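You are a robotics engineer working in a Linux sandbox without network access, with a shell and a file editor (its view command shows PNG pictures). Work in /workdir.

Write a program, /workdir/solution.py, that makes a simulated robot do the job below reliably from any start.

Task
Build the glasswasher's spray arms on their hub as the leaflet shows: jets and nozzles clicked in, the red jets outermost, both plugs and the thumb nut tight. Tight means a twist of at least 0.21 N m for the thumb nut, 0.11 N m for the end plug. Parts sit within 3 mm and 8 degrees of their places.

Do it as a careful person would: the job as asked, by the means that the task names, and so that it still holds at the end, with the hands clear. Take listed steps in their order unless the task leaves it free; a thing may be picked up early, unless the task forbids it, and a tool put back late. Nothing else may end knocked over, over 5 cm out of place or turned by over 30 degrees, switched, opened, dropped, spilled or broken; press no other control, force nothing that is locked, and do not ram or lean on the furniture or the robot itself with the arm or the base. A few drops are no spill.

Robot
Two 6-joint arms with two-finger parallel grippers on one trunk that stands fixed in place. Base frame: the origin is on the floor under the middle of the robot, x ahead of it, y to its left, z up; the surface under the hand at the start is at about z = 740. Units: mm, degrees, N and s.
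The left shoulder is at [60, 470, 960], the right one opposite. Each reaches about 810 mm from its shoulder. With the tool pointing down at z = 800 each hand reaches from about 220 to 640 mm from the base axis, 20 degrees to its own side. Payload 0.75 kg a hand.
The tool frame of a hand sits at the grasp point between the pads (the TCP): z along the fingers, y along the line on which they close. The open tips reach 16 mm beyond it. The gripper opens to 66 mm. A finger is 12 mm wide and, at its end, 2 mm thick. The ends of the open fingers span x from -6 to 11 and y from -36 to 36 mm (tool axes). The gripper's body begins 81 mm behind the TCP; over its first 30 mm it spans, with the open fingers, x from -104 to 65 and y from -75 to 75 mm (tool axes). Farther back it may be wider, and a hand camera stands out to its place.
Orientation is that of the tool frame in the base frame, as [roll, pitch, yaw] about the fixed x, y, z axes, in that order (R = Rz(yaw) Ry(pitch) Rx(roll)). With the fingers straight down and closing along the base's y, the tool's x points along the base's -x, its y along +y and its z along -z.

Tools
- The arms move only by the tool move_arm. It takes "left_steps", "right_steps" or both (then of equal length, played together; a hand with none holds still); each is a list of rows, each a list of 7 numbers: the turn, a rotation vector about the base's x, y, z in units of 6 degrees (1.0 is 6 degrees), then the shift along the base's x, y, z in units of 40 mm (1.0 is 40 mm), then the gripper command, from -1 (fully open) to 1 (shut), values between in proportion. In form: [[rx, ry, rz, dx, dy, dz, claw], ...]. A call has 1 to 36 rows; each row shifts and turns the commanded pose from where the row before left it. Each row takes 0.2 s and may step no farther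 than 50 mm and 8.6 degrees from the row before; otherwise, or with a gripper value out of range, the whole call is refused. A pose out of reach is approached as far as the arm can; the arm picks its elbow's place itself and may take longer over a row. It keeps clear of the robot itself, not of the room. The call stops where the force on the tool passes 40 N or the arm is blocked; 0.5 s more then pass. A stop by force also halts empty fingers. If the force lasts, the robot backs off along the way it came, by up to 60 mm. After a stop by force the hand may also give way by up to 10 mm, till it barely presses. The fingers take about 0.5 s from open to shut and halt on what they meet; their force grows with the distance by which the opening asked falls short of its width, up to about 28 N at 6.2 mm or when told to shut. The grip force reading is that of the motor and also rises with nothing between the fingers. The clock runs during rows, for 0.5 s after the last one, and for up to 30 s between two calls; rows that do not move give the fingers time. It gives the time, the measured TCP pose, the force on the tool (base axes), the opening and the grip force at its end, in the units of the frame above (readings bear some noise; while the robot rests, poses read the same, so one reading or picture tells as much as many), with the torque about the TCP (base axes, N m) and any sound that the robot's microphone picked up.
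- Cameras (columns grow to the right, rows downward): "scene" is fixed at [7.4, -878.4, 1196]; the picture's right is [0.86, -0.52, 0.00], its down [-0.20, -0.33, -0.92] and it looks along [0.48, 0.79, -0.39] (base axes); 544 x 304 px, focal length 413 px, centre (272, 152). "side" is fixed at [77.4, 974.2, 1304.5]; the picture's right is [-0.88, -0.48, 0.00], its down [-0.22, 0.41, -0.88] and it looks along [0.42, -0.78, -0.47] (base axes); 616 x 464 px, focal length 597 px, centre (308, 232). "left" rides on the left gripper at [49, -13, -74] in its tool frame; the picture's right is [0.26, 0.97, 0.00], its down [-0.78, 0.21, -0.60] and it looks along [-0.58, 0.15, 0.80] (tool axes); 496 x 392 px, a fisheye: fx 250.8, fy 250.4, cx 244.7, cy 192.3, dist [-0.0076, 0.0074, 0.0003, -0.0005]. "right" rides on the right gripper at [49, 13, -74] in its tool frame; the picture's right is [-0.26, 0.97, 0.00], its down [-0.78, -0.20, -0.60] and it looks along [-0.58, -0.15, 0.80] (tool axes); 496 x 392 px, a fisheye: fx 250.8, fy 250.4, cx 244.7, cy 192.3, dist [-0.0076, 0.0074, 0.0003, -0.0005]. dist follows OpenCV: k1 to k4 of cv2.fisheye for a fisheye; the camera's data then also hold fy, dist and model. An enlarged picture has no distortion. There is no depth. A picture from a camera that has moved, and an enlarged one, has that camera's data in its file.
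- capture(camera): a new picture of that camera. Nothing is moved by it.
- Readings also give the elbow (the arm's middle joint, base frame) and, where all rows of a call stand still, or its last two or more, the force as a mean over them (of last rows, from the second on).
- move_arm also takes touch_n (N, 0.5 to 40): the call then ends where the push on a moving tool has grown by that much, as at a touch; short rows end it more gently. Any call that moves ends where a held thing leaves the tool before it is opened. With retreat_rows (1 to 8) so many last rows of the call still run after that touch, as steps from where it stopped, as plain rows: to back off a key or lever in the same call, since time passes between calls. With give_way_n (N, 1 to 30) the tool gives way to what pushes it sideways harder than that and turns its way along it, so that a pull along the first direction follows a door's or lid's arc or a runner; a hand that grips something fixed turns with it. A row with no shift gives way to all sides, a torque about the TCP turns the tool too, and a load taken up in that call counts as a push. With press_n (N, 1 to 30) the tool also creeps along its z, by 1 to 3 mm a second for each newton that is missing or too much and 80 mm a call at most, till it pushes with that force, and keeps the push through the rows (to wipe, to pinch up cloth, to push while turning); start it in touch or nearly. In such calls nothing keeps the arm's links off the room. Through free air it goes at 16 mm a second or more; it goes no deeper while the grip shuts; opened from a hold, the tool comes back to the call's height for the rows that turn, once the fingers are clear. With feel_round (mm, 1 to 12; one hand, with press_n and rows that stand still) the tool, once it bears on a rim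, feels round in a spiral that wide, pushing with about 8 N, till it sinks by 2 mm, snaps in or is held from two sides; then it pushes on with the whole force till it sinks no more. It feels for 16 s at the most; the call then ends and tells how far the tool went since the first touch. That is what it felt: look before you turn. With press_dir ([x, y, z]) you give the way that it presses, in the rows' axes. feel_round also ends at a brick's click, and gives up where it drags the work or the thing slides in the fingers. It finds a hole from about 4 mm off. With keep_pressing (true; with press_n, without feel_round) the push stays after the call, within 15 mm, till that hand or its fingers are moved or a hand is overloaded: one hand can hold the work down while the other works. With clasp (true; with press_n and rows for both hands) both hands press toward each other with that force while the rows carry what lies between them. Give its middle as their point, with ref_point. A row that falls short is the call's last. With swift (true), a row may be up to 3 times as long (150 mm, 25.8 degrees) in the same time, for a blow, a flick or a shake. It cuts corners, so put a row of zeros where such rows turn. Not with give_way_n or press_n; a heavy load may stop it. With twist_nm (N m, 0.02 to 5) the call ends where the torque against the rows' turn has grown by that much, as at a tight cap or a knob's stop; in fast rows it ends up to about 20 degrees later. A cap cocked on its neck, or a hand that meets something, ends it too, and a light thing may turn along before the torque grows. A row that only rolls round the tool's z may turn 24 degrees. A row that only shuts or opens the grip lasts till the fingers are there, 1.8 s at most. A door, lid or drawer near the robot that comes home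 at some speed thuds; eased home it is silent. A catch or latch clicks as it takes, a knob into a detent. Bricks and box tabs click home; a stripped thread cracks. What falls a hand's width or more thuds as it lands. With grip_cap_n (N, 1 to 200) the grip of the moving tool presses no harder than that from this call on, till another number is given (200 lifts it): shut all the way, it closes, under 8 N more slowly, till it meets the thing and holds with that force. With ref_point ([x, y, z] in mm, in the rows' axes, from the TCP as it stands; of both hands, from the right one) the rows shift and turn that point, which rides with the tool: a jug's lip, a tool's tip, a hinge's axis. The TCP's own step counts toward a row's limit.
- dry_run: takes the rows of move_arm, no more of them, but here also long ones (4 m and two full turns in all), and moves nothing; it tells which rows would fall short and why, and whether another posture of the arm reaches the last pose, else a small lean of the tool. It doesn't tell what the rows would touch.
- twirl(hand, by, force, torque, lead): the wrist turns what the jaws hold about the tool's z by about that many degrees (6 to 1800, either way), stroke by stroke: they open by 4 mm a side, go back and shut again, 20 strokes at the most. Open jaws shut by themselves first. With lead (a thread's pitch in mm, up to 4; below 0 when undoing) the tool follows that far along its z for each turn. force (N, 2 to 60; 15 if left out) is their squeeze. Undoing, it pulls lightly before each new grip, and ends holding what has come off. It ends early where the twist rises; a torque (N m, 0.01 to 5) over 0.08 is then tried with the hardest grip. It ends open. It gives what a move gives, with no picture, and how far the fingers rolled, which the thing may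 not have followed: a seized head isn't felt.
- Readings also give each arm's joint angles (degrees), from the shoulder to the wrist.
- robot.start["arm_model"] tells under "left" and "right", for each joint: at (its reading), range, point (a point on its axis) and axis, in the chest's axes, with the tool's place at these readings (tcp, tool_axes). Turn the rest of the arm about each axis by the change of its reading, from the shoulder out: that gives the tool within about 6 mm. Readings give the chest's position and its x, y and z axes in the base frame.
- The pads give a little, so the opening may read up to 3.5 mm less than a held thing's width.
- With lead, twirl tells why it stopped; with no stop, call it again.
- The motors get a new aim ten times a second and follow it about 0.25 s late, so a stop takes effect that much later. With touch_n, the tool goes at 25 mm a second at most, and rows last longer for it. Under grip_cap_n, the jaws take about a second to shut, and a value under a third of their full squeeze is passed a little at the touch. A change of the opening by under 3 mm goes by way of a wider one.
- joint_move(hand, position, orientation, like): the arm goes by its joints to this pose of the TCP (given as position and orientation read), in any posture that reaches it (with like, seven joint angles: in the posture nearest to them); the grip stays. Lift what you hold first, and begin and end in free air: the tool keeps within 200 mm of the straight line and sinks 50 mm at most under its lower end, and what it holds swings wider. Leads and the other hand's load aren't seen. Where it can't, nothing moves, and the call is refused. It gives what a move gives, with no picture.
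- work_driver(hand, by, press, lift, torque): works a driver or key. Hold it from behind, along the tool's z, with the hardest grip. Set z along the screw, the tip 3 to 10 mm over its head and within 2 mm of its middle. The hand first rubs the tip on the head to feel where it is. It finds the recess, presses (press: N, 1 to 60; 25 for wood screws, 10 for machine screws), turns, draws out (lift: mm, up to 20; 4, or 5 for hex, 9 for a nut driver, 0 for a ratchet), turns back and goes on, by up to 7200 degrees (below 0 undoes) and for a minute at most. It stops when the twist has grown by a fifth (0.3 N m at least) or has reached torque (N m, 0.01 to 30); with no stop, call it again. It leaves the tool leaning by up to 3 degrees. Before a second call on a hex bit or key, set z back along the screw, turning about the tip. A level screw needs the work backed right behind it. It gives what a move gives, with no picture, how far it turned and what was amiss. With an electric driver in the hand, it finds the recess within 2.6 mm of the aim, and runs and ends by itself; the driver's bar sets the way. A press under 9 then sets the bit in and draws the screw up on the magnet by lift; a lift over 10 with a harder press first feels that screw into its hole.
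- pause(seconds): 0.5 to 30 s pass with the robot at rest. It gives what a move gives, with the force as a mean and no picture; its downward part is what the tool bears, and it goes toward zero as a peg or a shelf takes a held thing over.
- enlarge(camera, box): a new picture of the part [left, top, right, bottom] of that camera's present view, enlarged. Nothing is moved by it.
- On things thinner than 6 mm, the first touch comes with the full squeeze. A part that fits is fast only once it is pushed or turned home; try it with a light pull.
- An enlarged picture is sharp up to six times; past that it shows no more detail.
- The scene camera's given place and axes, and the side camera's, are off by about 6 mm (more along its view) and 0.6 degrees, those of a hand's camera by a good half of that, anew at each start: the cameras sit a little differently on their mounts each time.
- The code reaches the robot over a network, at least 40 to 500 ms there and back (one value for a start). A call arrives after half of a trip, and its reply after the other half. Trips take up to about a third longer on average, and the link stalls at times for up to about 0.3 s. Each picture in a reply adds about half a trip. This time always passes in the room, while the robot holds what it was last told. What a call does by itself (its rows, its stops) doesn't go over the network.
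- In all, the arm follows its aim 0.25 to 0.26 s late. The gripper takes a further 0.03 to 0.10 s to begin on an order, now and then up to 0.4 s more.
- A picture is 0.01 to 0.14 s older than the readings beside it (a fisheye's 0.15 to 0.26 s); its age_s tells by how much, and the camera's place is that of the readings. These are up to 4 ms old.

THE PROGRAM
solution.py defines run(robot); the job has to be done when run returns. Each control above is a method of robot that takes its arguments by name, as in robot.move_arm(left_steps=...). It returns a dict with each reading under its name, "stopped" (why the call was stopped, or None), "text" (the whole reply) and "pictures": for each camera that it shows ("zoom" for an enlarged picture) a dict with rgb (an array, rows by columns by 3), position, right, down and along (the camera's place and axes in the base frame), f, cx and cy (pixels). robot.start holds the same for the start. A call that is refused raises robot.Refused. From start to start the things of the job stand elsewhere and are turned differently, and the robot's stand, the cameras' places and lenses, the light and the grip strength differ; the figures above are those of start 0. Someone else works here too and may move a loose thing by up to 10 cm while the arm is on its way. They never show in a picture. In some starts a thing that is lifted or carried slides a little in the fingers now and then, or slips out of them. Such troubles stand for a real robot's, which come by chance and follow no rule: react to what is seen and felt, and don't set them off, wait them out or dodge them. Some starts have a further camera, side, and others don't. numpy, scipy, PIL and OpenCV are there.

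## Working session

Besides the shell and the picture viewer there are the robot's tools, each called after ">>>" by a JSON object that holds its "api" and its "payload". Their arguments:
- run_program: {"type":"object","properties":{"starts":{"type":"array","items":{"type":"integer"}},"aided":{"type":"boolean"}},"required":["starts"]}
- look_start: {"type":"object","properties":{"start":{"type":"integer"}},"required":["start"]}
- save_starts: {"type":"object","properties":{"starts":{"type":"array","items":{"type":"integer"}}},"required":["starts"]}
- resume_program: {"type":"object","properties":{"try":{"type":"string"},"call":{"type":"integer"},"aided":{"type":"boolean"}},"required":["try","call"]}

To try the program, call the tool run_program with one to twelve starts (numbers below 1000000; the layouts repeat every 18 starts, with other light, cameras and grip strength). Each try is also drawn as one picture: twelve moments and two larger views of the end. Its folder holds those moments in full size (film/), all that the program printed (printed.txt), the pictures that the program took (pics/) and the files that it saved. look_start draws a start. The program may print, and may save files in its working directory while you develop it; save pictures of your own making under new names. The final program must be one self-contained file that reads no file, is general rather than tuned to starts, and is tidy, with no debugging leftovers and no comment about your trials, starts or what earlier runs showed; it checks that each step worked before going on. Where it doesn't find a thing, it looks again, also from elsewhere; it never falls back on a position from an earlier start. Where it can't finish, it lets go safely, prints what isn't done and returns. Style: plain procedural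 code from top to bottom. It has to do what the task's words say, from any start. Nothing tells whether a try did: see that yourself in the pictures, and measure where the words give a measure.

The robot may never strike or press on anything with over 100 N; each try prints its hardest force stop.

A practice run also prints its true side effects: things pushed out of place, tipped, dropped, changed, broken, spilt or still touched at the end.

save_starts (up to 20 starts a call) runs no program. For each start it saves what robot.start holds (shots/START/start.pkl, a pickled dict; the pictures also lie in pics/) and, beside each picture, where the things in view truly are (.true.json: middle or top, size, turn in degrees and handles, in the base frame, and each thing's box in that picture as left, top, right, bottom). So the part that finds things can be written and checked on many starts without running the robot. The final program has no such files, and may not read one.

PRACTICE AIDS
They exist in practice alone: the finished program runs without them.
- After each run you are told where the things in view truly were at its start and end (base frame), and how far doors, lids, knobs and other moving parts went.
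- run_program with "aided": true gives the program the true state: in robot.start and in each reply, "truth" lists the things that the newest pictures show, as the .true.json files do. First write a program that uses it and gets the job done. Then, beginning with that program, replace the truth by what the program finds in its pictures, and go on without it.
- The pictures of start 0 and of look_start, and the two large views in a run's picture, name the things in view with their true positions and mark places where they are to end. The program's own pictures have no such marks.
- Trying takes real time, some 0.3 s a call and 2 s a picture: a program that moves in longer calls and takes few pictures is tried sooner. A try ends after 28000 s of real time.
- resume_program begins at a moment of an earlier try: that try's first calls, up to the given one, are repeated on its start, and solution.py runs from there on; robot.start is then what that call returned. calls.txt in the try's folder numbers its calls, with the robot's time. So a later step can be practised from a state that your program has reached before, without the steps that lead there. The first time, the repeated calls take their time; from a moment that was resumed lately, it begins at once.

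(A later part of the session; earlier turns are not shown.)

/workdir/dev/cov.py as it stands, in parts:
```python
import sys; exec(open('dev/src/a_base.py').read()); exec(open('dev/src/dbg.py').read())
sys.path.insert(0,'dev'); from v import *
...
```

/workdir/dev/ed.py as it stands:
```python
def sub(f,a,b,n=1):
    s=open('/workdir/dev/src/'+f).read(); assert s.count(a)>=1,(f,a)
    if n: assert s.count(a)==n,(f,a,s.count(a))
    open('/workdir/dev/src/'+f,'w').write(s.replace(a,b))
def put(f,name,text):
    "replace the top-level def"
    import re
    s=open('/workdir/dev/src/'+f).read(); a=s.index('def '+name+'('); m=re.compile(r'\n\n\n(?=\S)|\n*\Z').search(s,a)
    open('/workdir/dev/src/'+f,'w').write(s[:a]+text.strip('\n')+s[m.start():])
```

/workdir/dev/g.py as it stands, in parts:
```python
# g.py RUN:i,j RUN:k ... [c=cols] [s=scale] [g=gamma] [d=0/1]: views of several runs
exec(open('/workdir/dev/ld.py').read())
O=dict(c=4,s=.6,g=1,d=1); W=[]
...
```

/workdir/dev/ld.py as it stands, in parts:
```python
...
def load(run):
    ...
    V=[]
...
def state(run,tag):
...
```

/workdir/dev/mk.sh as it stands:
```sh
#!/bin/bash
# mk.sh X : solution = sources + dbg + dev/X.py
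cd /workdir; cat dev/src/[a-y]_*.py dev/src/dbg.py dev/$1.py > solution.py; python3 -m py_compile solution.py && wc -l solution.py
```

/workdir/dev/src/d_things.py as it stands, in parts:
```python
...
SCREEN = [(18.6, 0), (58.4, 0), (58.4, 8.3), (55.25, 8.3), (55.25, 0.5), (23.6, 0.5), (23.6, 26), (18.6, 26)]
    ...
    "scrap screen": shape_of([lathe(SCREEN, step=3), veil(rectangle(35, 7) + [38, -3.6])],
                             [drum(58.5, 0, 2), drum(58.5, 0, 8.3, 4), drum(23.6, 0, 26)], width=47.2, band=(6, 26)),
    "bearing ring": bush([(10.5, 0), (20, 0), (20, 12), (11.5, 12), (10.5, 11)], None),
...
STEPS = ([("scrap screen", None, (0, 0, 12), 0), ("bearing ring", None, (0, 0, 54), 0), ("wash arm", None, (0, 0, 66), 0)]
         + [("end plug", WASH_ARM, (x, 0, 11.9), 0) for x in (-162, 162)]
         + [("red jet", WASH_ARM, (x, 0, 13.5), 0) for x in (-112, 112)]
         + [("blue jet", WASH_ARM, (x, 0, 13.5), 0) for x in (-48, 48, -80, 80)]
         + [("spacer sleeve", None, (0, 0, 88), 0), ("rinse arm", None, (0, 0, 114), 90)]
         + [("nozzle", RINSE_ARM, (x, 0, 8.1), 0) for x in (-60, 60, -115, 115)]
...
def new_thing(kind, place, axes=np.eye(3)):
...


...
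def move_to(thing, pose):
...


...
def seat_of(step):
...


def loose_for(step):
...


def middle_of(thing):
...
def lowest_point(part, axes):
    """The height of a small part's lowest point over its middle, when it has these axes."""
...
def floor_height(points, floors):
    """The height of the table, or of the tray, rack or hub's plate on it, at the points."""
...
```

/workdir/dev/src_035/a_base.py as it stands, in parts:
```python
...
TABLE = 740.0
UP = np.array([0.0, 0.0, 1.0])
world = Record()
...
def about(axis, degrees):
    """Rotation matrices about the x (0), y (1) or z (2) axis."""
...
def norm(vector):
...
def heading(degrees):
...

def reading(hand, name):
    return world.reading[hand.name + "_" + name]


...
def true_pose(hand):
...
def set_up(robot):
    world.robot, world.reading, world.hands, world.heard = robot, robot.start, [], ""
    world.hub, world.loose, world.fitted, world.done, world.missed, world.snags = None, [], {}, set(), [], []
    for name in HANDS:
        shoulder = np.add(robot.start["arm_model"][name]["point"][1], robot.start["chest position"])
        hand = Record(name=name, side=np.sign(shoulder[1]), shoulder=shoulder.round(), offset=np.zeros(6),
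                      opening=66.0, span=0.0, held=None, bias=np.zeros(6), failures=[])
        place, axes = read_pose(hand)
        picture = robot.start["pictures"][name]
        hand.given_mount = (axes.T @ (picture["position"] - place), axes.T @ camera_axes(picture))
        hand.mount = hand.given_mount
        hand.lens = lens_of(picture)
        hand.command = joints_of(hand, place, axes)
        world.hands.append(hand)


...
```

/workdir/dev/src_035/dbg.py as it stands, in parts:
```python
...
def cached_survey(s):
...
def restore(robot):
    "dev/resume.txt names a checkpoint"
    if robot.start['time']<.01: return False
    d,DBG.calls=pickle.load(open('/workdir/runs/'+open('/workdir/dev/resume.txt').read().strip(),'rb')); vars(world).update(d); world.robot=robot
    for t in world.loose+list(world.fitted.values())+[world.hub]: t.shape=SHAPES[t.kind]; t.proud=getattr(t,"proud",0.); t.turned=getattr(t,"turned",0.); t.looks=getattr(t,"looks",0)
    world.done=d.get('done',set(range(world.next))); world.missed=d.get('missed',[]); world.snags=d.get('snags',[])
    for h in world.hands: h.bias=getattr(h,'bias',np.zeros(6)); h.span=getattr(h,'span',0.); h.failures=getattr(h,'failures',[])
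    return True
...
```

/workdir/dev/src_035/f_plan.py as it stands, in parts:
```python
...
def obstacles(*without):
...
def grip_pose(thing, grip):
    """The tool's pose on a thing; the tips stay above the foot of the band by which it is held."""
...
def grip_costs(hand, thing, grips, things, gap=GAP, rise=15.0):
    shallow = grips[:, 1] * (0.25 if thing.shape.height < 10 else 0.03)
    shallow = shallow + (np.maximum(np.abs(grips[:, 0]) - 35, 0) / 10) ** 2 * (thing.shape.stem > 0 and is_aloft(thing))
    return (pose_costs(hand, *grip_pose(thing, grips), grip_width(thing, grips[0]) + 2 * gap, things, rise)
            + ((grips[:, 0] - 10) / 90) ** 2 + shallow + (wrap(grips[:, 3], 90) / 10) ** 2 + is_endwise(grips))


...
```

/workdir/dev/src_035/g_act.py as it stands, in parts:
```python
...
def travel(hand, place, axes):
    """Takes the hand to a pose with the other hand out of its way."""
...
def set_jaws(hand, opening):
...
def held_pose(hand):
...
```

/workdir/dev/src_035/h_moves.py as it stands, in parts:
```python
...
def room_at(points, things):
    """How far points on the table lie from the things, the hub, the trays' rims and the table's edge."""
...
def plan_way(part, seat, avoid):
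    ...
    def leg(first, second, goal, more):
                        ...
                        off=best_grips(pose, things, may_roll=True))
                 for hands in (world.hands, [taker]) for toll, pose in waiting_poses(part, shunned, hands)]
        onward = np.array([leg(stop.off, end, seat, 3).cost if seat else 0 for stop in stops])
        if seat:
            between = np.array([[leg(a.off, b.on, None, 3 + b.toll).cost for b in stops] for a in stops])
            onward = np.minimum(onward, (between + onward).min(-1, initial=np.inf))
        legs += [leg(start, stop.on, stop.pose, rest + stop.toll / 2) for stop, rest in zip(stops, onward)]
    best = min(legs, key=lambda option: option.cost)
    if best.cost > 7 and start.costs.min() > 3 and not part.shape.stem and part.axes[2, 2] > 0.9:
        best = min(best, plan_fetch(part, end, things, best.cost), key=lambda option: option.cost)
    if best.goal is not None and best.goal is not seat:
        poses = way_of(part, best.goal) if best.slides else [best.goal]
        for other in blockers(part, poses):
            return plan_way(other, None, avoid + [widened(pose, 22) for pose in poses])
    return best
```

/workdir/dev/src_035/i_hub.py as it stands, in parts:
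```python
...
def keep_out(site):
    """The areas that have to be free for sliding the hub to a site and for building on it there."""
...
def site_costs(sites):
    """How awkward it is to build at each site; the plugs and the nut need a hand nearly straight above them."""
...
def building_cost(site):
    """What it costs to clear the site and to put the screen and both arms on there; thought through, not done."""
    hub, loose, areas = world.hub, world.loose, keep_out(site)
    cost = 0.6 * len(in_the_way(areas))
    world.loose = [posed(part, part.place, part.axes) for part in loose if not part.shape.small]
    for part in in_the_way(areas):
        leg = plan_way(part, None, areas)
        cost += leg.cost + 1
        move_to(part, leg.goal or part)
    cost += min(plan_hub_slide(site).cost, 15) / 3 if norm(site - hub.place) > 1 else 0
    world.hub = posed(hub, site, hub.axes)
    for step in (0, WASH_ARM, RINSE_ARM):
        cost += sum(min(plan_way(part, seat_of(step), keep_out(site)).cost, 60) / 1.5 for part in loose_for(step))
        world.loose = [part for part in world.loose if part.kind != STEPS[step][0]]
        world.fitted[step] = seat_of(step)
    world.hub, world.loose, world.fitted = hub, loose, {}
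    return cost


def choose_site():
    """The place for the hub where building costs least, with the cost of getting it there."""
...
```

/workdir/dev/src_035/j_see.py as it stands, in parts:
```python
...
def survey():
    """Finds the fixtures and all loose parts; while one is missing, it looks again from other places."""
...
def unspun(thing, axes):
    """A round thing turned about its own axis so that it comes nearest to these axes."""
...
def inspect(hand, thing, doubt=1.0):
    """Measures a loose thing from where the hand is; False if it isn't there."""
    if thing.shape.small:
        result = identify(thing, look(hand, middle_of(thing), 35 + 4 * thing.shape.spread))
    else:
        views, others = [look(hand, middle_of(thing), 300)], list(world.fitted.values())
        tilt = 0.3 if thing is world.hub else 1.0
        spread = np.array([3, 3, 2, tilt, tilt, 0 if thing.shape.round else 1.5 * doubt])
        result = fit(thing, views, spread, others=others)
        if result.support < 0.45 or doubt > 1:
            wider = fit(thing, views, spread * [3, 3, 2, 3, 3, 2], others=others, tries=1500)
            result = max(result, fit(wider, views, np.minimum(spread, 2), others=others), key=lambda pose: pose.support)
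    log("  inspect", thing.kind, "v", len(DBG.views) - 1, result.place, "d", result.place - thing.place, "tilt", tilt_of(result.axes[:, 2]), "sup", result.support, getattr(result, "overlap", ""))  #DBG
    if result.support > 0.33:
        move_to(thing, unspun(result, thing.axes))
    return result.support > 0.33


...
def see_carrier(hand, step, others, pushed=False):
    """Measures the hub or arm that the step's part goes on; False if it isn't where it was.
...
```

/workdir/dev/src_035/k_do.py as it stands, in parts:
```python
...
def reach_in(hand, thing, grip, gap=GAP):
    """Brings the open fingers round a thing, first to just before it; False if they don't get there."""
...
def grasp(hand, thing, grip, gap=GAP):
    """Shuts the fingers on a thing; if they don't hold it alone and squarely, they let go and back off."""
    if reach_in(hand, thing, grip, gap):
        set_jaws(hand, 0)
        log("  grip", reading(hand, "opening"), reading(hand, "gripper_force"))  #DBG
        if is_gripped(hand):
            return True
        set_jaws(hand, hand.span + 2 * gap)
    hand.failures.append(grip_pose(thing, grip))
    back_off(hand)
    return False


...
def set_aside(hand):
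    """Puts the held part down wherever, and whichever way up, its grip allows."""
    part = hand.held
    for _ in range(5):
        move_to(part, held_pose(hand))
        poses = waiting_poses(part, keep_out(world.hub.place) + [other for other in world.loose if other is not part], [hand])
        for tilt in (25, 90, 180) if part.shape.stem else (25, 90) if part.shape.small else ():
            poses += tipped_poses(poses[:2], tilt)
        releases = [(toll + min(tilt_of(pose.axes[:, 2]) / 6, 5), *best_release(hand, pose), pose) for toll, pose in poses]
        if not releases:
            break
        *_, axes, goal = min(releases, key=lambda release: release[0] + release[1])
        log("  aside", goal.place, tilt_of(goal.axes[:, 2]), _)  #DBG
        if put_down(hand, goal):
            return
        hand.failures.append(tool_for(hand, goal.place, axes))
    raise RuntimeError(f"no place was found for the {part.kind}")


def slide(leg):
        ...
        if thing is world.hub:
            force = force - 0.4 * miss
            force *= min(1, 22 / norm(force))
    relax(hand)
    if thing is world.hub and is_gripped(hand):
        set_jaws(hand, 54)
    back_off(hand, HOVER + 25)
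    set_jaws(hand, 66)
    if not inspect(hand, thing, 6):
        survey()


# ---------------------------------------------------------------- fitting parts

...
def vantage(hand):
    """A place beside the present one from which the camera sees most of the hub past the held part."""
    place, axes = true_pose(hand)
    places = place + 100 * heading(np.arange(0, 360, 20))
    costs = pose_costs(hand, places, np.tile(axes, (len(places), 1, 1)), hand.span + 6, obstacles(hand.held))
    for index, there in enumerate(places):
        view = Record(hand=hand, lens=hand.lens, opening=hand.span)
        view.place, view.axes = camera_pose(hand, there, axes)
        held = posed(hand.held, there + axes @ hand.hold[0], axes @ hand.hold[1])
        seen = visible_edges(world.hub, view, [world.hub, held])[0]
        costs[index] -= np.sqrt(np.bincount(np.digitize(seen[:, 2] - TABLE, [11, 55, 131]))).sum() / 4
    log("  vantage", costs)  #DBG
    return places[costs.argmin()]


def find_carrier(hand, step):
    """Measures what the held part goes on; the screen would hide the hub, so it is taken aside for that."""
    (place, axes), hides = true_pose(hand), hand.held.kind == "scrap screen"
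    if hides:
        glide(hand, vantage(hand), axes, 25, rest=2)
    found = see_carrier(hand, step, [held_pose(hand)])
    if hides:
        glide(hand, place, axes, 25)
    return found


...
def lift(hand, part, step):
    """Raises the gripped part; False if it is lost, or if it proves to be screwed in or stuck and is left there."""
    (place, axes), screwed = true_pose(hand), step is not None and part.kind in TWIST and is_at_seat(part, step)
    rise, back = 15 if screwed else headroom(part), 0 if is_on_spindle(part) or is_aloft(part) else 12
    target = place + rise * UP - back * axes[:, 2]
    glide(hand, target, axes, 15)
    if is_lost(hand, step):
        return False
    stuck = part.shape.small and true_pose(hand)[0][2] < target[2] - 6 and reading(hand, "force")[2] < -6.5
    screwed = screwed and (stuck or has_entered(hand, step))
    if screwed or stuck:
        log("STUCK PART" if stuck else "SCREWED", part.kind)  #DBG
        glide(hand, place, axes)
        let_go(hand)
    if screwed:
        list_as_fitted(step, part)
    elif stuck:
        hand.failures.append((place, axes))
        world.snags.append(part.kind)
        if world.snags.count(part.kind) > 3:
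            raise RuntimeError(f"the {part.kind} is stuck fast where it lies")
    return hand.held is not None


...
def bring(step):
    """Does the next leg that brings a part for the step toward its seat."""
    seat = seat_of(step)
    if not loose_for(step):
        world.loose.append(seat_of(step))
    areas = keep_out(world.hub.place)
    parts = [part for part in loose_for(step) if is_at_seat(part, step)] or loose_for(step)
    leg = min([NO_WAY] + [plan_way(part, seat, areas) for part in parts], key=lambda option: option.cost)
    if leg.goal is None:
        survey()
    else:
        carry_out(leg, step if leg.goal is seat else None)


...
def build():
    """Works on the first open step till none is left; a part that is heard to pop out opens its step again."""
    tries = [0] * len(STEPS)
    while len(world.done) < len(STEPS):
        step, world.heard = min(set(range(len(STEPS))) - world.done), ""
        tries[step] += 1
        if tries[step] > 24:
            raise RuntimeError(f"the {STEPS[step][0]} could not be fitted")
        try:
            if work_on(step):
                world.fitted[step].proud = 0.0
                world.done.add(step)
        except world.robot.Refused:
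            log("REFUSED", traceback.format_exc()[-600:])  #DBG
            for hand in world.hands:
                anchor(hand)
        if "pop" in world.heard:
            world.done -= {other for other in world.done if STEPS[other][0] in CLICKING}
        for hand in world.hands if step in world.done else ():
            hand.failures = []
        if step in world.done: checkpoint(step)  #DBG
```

View /workdir/dev/o.png

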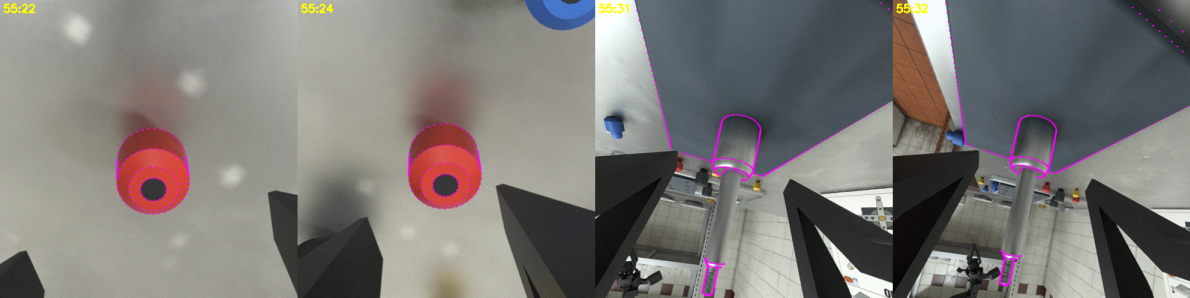

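```bash
cd /workdir; cat > /tmp/e2.py <<'E'
exec(open('/workdir/dev/ed.py').read())
sub('f_plan.py','''    shallow = grips[:, 1] * (0.25''','''    if thing.shape.small and thing.axes[2, 2] < 0.7:
        things = things + [new_thing("ground", middle_of(thing) + lowest_point(thing, thing.axes) * UP)]
    shallow = grips[:, 1] * (0.25''')
sub('k_do.py','''    if reach_in(hand, thing, grip, gap):
        set_jaws(hand, 0)''','''    if reach_in(hand, thing, grip, gap) and true_pose(hand)[0][2] < grip_pose(thing, grip)[0][2] + 3.3:
        set_jaws(hand, 0)''')
# setbacks
sub('a_base.py','world.done, world.missed, world.snags = None','world.done, world.missed, world.setbacks = None')
sub('a_base.py','''def reading(hand, name):''','''def note_setback(trouble, most):
    """Counts a trouble, and gives up the job once it has come up more than so many times."""
    world.setbacks.append(trouble)
    if world.setbacks.count(trouble) > most:
        raise RuntimeError(trouble)


def reading(hand, name):''')
sub('k_do.py','''        world.snags.append(part.kind)
        if world.snags.count(part.kind) > 3:
            raise RuntimeError(f"the {part.kind} is stuck fast where it lies")
''','''        note_setback(f"the {part.kind} is stuck fast where it lies", 3)
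''')
sub('k_do.py','''        world.loose.append(seat_of(step))
''','''        note_setback(f"the {seat.kind} was not found", 3)
        world.loose.append(seat_of(step))
''')
sub('k_do.py','''    tries = [0] * len(STEPS)
''','')
sub('k_do.py','''        tries[step] += 1
        if tries[step] > 24:
            raise RuntimeError(f"the {STEPS[step][0]} could not be fitted")
''','''        note_setback(f"part {step + 1}, a {STEPS[step][0]}, could not be fitted", 24)
''')
sub('dbg.py',"world.snags=d.get('snags',[])","world.setbacks=d.get('setbacks',[])")
sub('j_see.py','''    if result.support > 0.33:
        move_to(thing, unspun(result, thing.axes))
    return result.support > 0.33
''','''    found = result.support > 0.33 and all(norm(middle_of(result) - middle_of(other)) > 10
                                          for other in obstacles(thing) if other.kind == thing.kind)
    if found:
        move_to(thing, unspun(result, thing.axes))
    return found
''')
# vantage
sub('k_do.py','places = place + 100 * heading(np.arange(0, 360, 20))','places = place + 100 * heading(np.arange(0, 360, 20)) + 15 * UP')
put('k_do.py','find_carrier','''
def find_carrier(hand, step):
    """Measures what the held part goes on; the screen would hide the hub, so it is taken aside for that."""
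    if hand.held.kind != "scrap screen":
        return see_carrier(hand, step, [held_pose(hand)])
    place, axes = true_pose(hand)
    return (travel(hand, vantage(hand), axes) and see_carrier(hand, step, [held_pose(hand)])
            and travel(hand, place + 5 * UP, axes))
''')
sub('d_things.py','width=47.2, band=(6, 26))','profile=SCREEN,\n                             width=47.2, band=(6, 26))')
sub('k_do.py','''        for tilt in (25, 90, 180) if part.shape.stem else (25, 90) if part.shape.small else ():
''','''        for tilt in (25, 90, 180) if part.shape.stem else (25, 90) if part.shape.small else (25, 50) * part.shape.round:
''')
# slides
sub('h_moves.py','if best.cost > 7 and start.costs.min() > 3','if best.cost > (25 if part.shape.small else 7) and start.costs.min() > 3')
sub('k_do.py','''    if not inspect(hand, thing, 6):
        survey()
''','''    if not inspect(hand, thing, 6):
        survey()
    if thing is not world.hub and norm(thing.place - origin) < 10 or thing.shape.small:
        hand.failures.append((start, axes))
''')
E
python3 /tmp/e2.py && dev/mk.sh y1; rm /tmp/tp_*; for g in 0,1,2,3,4,5,6,7,8 9,10,11,12,13,14,15,16,17; do (OMP_NUM_THREADS=1 python3 dev/t_plan.py $g > /tmp/tp_$g.txt 2>&1 &) ; done; sleep 300; cat /tmp/tp_*.txt
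```

```text
2470 solution.py
0 [501. 116.] 77 -> [410. 130.] c1.4 thru/l0:2 | lS45:2 
     [4]r8:4>l15:0 [6]r22:5>l15+:1 [10]r22:5>l8+:0 [15]r0:4>l15+:0 [16]r45+:5 t8
1 [546.  -1.] 89 -> [400.  60.] c1.5 red /r15:1 spac/l15:1 thru/l0:2 | lS45:3 
     [4]r22:7>l30+:2 [6]r15:6>l15+:1 [16]r45+:5 t9
2 [ 558. -206.] 8 -> [ 400. -230.] c1.4 nozz/r8:0 | rS45:2 
     [2]r8:0>l22:7>r15r:1 [11]l15:4>r15:0 [12]l22+:6>r0+:1 [17]l8:6>r8:1 t20
3 [451.  24.] 96 -> [420.  60.] c1.1 red /r8:0 | lS45:2 
     [6]r0:4>l15+:0 [15]r45+:5 [18]l60+:9 t4
4 [501.  57.] 88 -> [400. 100.] c1.3 blue/l15:0 nozz/l8:0 blue/l8:1 red /l15:1 thru/l8:1 | lS45:2 
     [2]lS38:7>l22+r:2 [4]r0:5>l15:0 [6]r0:4>l8+:0 [10]r15:4>l15+:0 [15]r0:4>l15+:0 t21
5 [438. 168.] 92 -> [450. 110.] c1.4 red /l8:0 blue/l22:1 | lS45:2 
     [2]l30:2>l15:0>lS30:6>l15r:2 [6]r8:4>l15+:0 [8]r15:4>l15+:0 [10]r8:4>l8+:0 [15]r0:5>l22+:1 [16]r45+:5 t22
6 [560. 150.] 157 -> [430. 190.] c7.0 | lS45:2 
     [0]r15:1>r8:1>r8:1>r15:5>l30:1 [3]r8:4>l15:0 [4]r45:8>l8:0 [6]r0:4>l15+:1 [8]r15:4>l15+:0 [9]r8:4>l15+:0 [10]r8:4>l15+:1 [15]r15:5>l15+:1 [18]r45+:8>l15:1 t13
7 [571.  48.] 107 -> [400. 100.] c1.5 nozz/r15:0 spac/l8:1 blue/l8:1 thru/l8:2 | lS45:3 
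     [6]r0:4>l15+:1 [10]r45+:6 [15]r0:4>l15+:1 t11
8 [503. 171.] 85 -> [360. 170.] c1.5 thum/l8:1 | lS45:3 
     [2]l38:3>r38:2>lS38:5>l15:1 [4]r45:9>l15:1 [6]r8:6>l30+:2 [10]r15:6>l22+:1 [15]r8:4>l15+:1 t15
9 [579.  85.] 178 -> [390. 150.] c2.3 nozz/l8:0 nozz/l8:1 end /l15:1 rins/l0+:1 | lS45:3 
     [5]r0:4>l15+:1 [9]r8:4>l15+:0 [15]r0:4>l15+:1 t19
10 [572. 139.] 130 -> [410. 250.] c1.5 nozz/l8:0 spac/l8:0 bear/l15+:1 thru/l0:2 | lS45:3 
     [0]l15:1>r15:1>r8:1>r15:6>l30:1 [4]r15:4>l8:0 [5]r8:4>l15+:0 [6]r8:4>l15+:1 [9]r15:4>l15+:0 [10]r45:8>l15+:1 [11]r15:3>l15:0 [14]r8:4>l15+:0 [15]r0:4>l15+:0 t21
11 [569.  53.] 56 -> [410. 110.] c1.5 spac/l0:0 end /r8:0 wash/l8:2 | lS45:3 
     [4]r8:5>l15:1 [6]r0:6>l15+:1 [8]r45+:5 [10]r45:10>l15+:1 t25
12 [500. 145.] 89 -> [390. 150.] c1.5 red /l15:0 blue/l15:0 red /l8:1 | lS45:3 
     [4]r8:5>l8:0 [15]l45+:7 t13
13 [553. 145.] 54 -> [450. 140.] c1.7 red /l0:1 blue/l0:1 nozz/r15:1 | lS45:3 
     [4]r0:6>l15:1 [6]r8:7>l30+:2 [10]r30:8>l30+:3 t8
14 [536.  19.] 4 -> [ 390. -130.] c4.0 blue/r15:0 end /r0:0 nozz/r0:1 blue/r8:1 | rS45:5 
     [2]l22:7>r30:2 t14
15 [451. -50.] 18 -> [390.  90.] c1.9 spac/l0:1 bear/l15+:1 | lS45:3 
     [4]r15:4>l15:0 [6]r8:4>l8+:1 [16]r15:4>l8+:1 t5
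16 [ 475. -293.] 62 -> [ 475. -293.] c0.6 red /r0:1 
     [11]l0:4>r15:0 [12]l22+:7>r30+r:2 [16]r52+:11 [17]l15:7>r8:1 t17
17 [ 560. -185.] 109 -> [420. -90.] c1.6 bear/l15+:1 | rS45:12 
     [12]l15+:6>r8+:1 t38
```

```bash
cd /workdir; cat > /tmp/b5.py <<'E'
exec(open('dev/ld.py').read())
log=lambda *a:0
def nm(leg): return (f"{leg.hand.name[0]}{'S' if leg.slides else ''}{leg.grip[0]:.0f}{'+' if leg.grip[1] else ''}{'r' if leg.grip[3] else ''}" if hasattr(leg,'hand') else '')+f":{leg.cost:.1f}"
_bc=building_cost; _pw=plan_way; _ph=plan_hub_slide; out=[]; depth=[0]
def plan_way(p,s,a):
    depth[0]+=1; r=_pw(p,s,a); depth[0]-=1
    if not depth[0]: out.append(p.kind[:4]+nm(r))
    return r
def plan_hub_slide(s):
    r=_ph(s); out.append('hub'+nm(r)); return r
def building_cost(site):
    out.clear(); c=_bc(site); print(site[:2],'%.1f + %.1f'%(site_costs(site[None])[0],c),*out); return c
for s in map(int,sys.argv[1].split(',')):
    load(f'sv{s}'); cached_survey(s); print(s); choose_site()
E
OMP_NUM_THREADS=1 python3 /tmp/b5.py 17 > /tmp/o17.txt & OMP_NUM_THREADS=1 python3 /tmp/b5.py 14 > /tmp/o14.txt; wait; head -n 24 /tmp/o17.txt; head -n 14 /tmp/o14.txt; grep -E "LEG (None|2) (wash arm|hub)|LEG .* rinse arm" runs/035_start53/log.txt | cut -c1-150
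```

```text
17
[ 500. -220.] 1.2 + 10.4 hubrS45:2.2 scrar30:1.4 washl30:6.6 rinsl22+:5.5
[ 470. -200.] 1.2 + 10.9 hubrS45:2.1 scrar30:1.4 washl30:6.6 rinsl22+:5.5
[ 450. -230.] 1.3 + 12.8 hubrS45:2.1 scrar30:1.4 washl30:6.6 rinsl15+:6.5
[ 430. -200.] 1.4 + 13.7 hubrS45:2.2 scrar30:1.4 washl22:6.9 rinsl-8+:8.5
[ 410. -230.] 1.4 + 12.8 hubrS45:2.1 scrar30:1.5 washl22:6.9 rinsl15+:6.1
[ 390. -200.] 1.5 + 13.3 hubrS45:2.3 scrar30:1.5 washl52:6.7 rinsl8+:7.1
[ 370. -230.] 1.5 + 12.8 hubrS45:2.2 scrar30:1.5 washl22:6.9 rinsl22+:6.1
[420. -90.] 1.6 + 9.9 hubrS45:11.7 scrar30:1.4 washl30:1.0 rinsl15+:5.8
[ 450. -120.] 1.7 + 11.3 hubrS45:9.9 scrar30:1.4 washl45:3.3 rinsl22+:5.6
[ 410. -170.] 1.7 + 11.7 hubrS45:2.8 scrar30:1.4 washl45:4.3 rinsl8+:8.6
[ 450. -170.] 1.7 + 11.3 hubrS45:3.0 scrar30:1.4 washl30:6.6 rinsl22+:5.7
[380. -80.] 1.8 + 15.1 hubrS45:9.9 scrar30:1.4 washl22:0.5 rinsl52+:14.8
[ 370. -170.] 1.8 + 10.0 hubrS45:2.8 scrar30:1.5 washl45:3.2 rinsl15+:6.2
[ 390. -140.] 2.5 + 10.7 hubrS45:4.3 scrar30:1.4 washl38:1.9 rinsl0+:8.8
[ 500. -180.] 2.6 + 9.9 hubrS45:2.6 scrar30:1.3 washl30:6.6 rinsl22+:5.5
[ 480. -140.] 2.7 + 12.1 hubrS45:9.3 scrar30:1.3 washl30:6.6 rinsl22+:5.6
[ 540. -230.] 2.8 + 11.8 hubrS45:2.8 scrar30:1.3 washl30:6.6 rinsl22+:5.5
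[460. -80.] 3.5 + 11.4 hubrS45:17.3 scrar30:1.3 washl38:1.8 rinsl22+:5.6
[ 490. -100.] 4.7 + 12.6 hubrS45:18.8 scrar30:1.3 washl45:3.6 rinsl22+:5.6
[ 540. -190.] 6.9 + 10.3 hubrS45:2.1 scrar30:1.3 washl30:6.7 rinsl22+:5.6
[ 520. -120.] 7.9 + 14.2 hubrS45:20.1 scrar30:1.3 washl30:6.9 rinsl22+:5.6
14
[ 390. -170.] 1.9 + 13.6 hubrS45:4.1 scrar30:1.5 washl30:6.8 rinsl8+:5.6
[ 390. -130.] 4.0 + 11.4 hubrS45:4.7 scrar30:1.5 washl15:7.0 rinsl38+:2.7
[ 430. -170.] 6.0 + 12.4 hubrS45:3.4 scrar30:1.5 washl15:5.5 rinsl15+:5.4
[390. -90.] 8.5 + 10.2 hubrS45:3.9 scrar30:1.4 washl15:7.7 rinsl30+:1.6
[ 430. -130.] 10.8 + 11.1 hubrS45:3.9 scrar30:1.4 washl15:5.5 rinsl45+:4.2
 116.0 LEG None hub [ 559.2 -186.4  742.8] right [45.  0. 84.  0.] slide to [420.  -90.  742.8] cost 11.76
 140.8 LEG None hub [ 529.2 -177.9  744.6] right [ 45.   0. 108.   0.] slide to [ 490.  -200.   744.6] cost 2.15
 309.7 LEG None wash arm [488.8 114.3 749.9] left [22.5  0.   0.   0. ]  to [470. -20. 740.] cost 6.64
 339.0 LEG 2 wash arm [471.1 -18.9 741.5] right [15.  0.  0.  6.]  to [ 489.9 -199.   809.2] cost 1.23
1016.5 LEG None rinse arm [489.4 189.4 749.1] left [22.5  0.   0.   0. ]  to [ 310. -110.  740.] cost 5.12
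1048.1 LEG 12 rinse arm [ 311.  -107.7  740.5] right [  0.   0. 180.   0.]  to [ 489.1 -199.5  857.4] cost 0.24
```

```bash
cd /workdir; python3 - <<'E'
exec(open('/workdir/dev/ed.py').read())
sub('i_hub.py','cost += min(plan_hub_slide(site).cost, 15) / 3 if norm(site - hub.place) > 1 else 0','cost += np.interp(plan_hub_slide(site).cost, [0, 5, 15], [0, 1.7, 12]) if norm(site - hub.place) > 1 else 0')
E
cat > /tmp/b6.py <<'E'
exec(open('dev/ld.py').read())
log=lambda *a:0
def nm(leg): return (f"{leg.hand.name[0]}{'S' if leg.slides else ''}{leg.grip[0]:.0f}{'+' if leg.grip[1] else ''}{'r%d'%leg.grip[3] if leg.grip[3] else ''}" if hasattr(leg,'hand') else '')+f":{leg.cost:.0f}"
run,cp,step=sys.argv[1],sys.argv[2],int(sys.argv[3])
state(run,cp); rng=np.random.default_rng(1); part=loose_for(step)[0]; av=keep_out(world.hub.place); print(world.hub.place)
for i in range(14):
    while True:
        pl=np.array([rng.uniform(280,640),world.hub.place[1]+rng.uniform(-300,300),TABLE])
        if room_at(pl[None],[p for p in world.loose if p is not part])[0]>12: break
    pl[2]=floor_height(pl[None],world.trays)[0]+1.5; yaw=rng.uniform(0,360); axes=about(2,yaw)@about(1,90)
    part.place,part.axes=pl+part.shape.spread*UP-part.shape.middle*axes[:,2],axes; o=f'{pl[:2].round()} {yaw:.0f}: '
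    for k in range(5):
        seat=seat_of(step); leg=plan_way(part,seat,av); o+=nm(leg)
        if not np.isfinite(leg.cost) or leg.goal is seat: break
        move_to(leg.part,leg.goal); o+='>' if leg.goal.axes[2,2]>.5 else '>lying>'
    print(o,flush=True)
E
OMP_NUM_THREADS=1 python3 /tmp/b6.py 035_start56 15 16 > /tmp/o17.txt & OMP_NUM_THREADS=1 python3 /tmp/b6.py 035_start55 8 9 > /tmp/o14.txt; wait; paste /tmp/o17.txt /tmp/o14.txt | column -t -s$'\t'
```

```text
bash: column: command not found
```

```bash
cat /tmp/o17.txt /tmp/o14.txt
```

```text
[ 399.3 -230.3  743.1]
[464.  40.] 52: l0+r90:12>lying>l45+:6
[ 622. -343.] 152: r-45+r12:8
[ 578. -285.] 198: r0+r-90:13>lying>r-38+:6
[290. -78.] 194: l0+r-90:12>lying>l45:6
[399. -57.] 109: l-45+r-6:8
[ 443. -450.] 145: r0+r90:12>lying>r-38+:6
[626. -95.] 195: r45+r12:8
[ 380. -434.] 349: r45+:8
[504. -64.] 221: r-75:13>lying>r-45+:7
[ 610. -507.] 190: r-38+r6:7
[ 445. -493.] 231: r45+:8
[ 587. -175.] 94: r-75r-6:23>lying>r-45+:7
[ 582. -225.] 184: r0+r90:14>lying>l-38+:6
[ 551. -442.] 295: r-45+r-6:8
[398.3  48.7 741.5]
[332. 318.] 112: l45+:6
[432. 245.] 147: l45+r12:7
[551.  72.] 119: l-45+r-6:7
[564. -69.] 163: r-52+r6:9
[353. -94.] 270: r-38+:6
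[541.  73.] 100: l-45+:7
[ 466. -182.] 224: r-45+r6:7
[560. 116.] 330: l105:12>lying>l45:5
[511. 260.] 213: l-82:11>lying>l45:5
[374. 253.] 183: l-45:7
[333. 240.] 246: l45+:5
[ 569. -137.] 29: r105:13>lying>r-45+:6
[588. 265.] 316: l90:11>lying>l45:5
[450. -87.] 3: r90+:12>lying>r-45+:6
```

```bash
cd /workdir; for s in 53 57; do grep -B7 -A1 "passed its limit" runs/035_start$s/log.txt | cut -c1-150; echo; done | grep -v "^--" | tail -n 30; for s in 53 56 59; do grep -v glide runs/035_start$s/log.txt | grep -B3 SURVEY | sed -n '2,6p' | cut -c1-150; echo; done
```

```text
1185.6       glide [-1.1  0.6 -1.4] F [7.1 3.5 0.4] 
1186.9     at 0 0  [0.9 1.4 3.8]  [1.  0.6 2.8]
1188.0     at 0 3  [ 1.3  2.3 -0.7]  [2.9 1.4 8. ]
1191.1     at 0 3 wiggle [2.4 0.4 0.5]  [ 1.  -0.7 -0.1]
1191.1   held v 205 [-1.8 -0.1  0.4] [-0.1 -5.6  0. ] sup 0.89 toll 0.0
1191.1   carrier v 206 [ 488.4 -199.2  858.1] d [-1.2  0.4  1.3] [-0.9  3.2 -0.6] sup 0.77 313
1191.1     entered? [ 0.3 -0.3  6. ] tilt 8.94
1196.2        move_arm stopped in row 13 (right hand): the force on the tool passed its limit at 45 N (the readings are from after the stop); the comm
1197.2     at 0 6  [ 8.9  1.2 -6.6] snap [6.4 2.6 4.1]

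 814.2       glide [-0.1  0.3 -0.1] F [ 2.2  3.8 -2.4] 
 814.2   inspect blue jet v 121 [315.8 -49.6 749.5] d [ 5.1  1.3 -2.6] tilt 90.16 sup 0.61 0.92
 814.2 LEG 10 blue jet [315.8 -49.6 749.5] left [37.5  3.5 48.  -6. ]  to [410.2 137.4 822. ] cost 4.81
 827.6   inspect blue jet v 122 [314.5 -49.2 749.8] d [-1.3  0.4  0.3] tilt 90.38 sup 0.76 0.84
 829.6       glide [ 3.  -1.6  4.6] F [-1.5  2.3  2. ] 
 830.7       glide [ 2.4 -2.   4.5] F [ 2.3  1.2 11.2] 
 831.8       glide [ 1.6 -1.8  4.3] F [ 1.9 -3.8  8.4] 
 833.3        move_arm stopped in row 3 (left hand): the force on the tool passed its limit at 40 N (the readings are from after the stop); the comman
 834.2       glide [ 9.4  4.1 13.1] F [-0.4  0.8 -1.2] 

--
 700.4 LEG 5 red jet [ 308. -184.  740.] right [ 0.   3.5 48.   0. ]  to [ 525.1 -305.6  822.9] cost 0.49
 705.1   inspect red jet v 88 [ 306.8 -179.3  731. ] d [-1.2  4.7 -9. ] tilt 11.71 sup 0.0 0.09
 708.1   inspect red jet v 89 [ 301.8 -182.1  739.3] d [-6.2  1.9 -0.7] tilt 2.48 sup 0.0 0.07
 708.1 SURVEY

--
 471.1 LEG 4 end plug [ 316. -648.  740.] right [  0.   0. 324.   0.]  to [ 557.6 -203.4  821.8] cost 0.38
 477.8   inspect end plug v 73 [ 317.2 -644.9  739.3] d [ 1.2  3.1 -0.7] tilt 6.43 sup 0.0 0.23
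 480.7   inspect end plug v 74 [ 306.2 -636.7  789.7] d [-9.8 11.3 49.7] tilt 170.55 sup 0.0 0.09
 480.7 SURVEY

--
 230.7 LEG None thumb nut [576.  48. 740.] left [ 30.   0. 312.   0.]  to [310. -20. 740.] cost 1.96
 235.2   inspect thumb nut v 44 [577.3  57.9 757.1] d [ 1.3  9.9 17.1] tilt 71.43 sup 0.0 0.09
 238.2   inspect thumb nut v 45 [572.3  41.1 766. ] d [-3.7 -6.9 26. ] tilt 111.13 sup 0.0 0.1
 238.2 SURVEY
```

```bash
cd /workdir; dev/mk.sh y1; rm -rf dev/src_036; cp -r dev/src dev/src_036
```

```text
2470 solution.py
```

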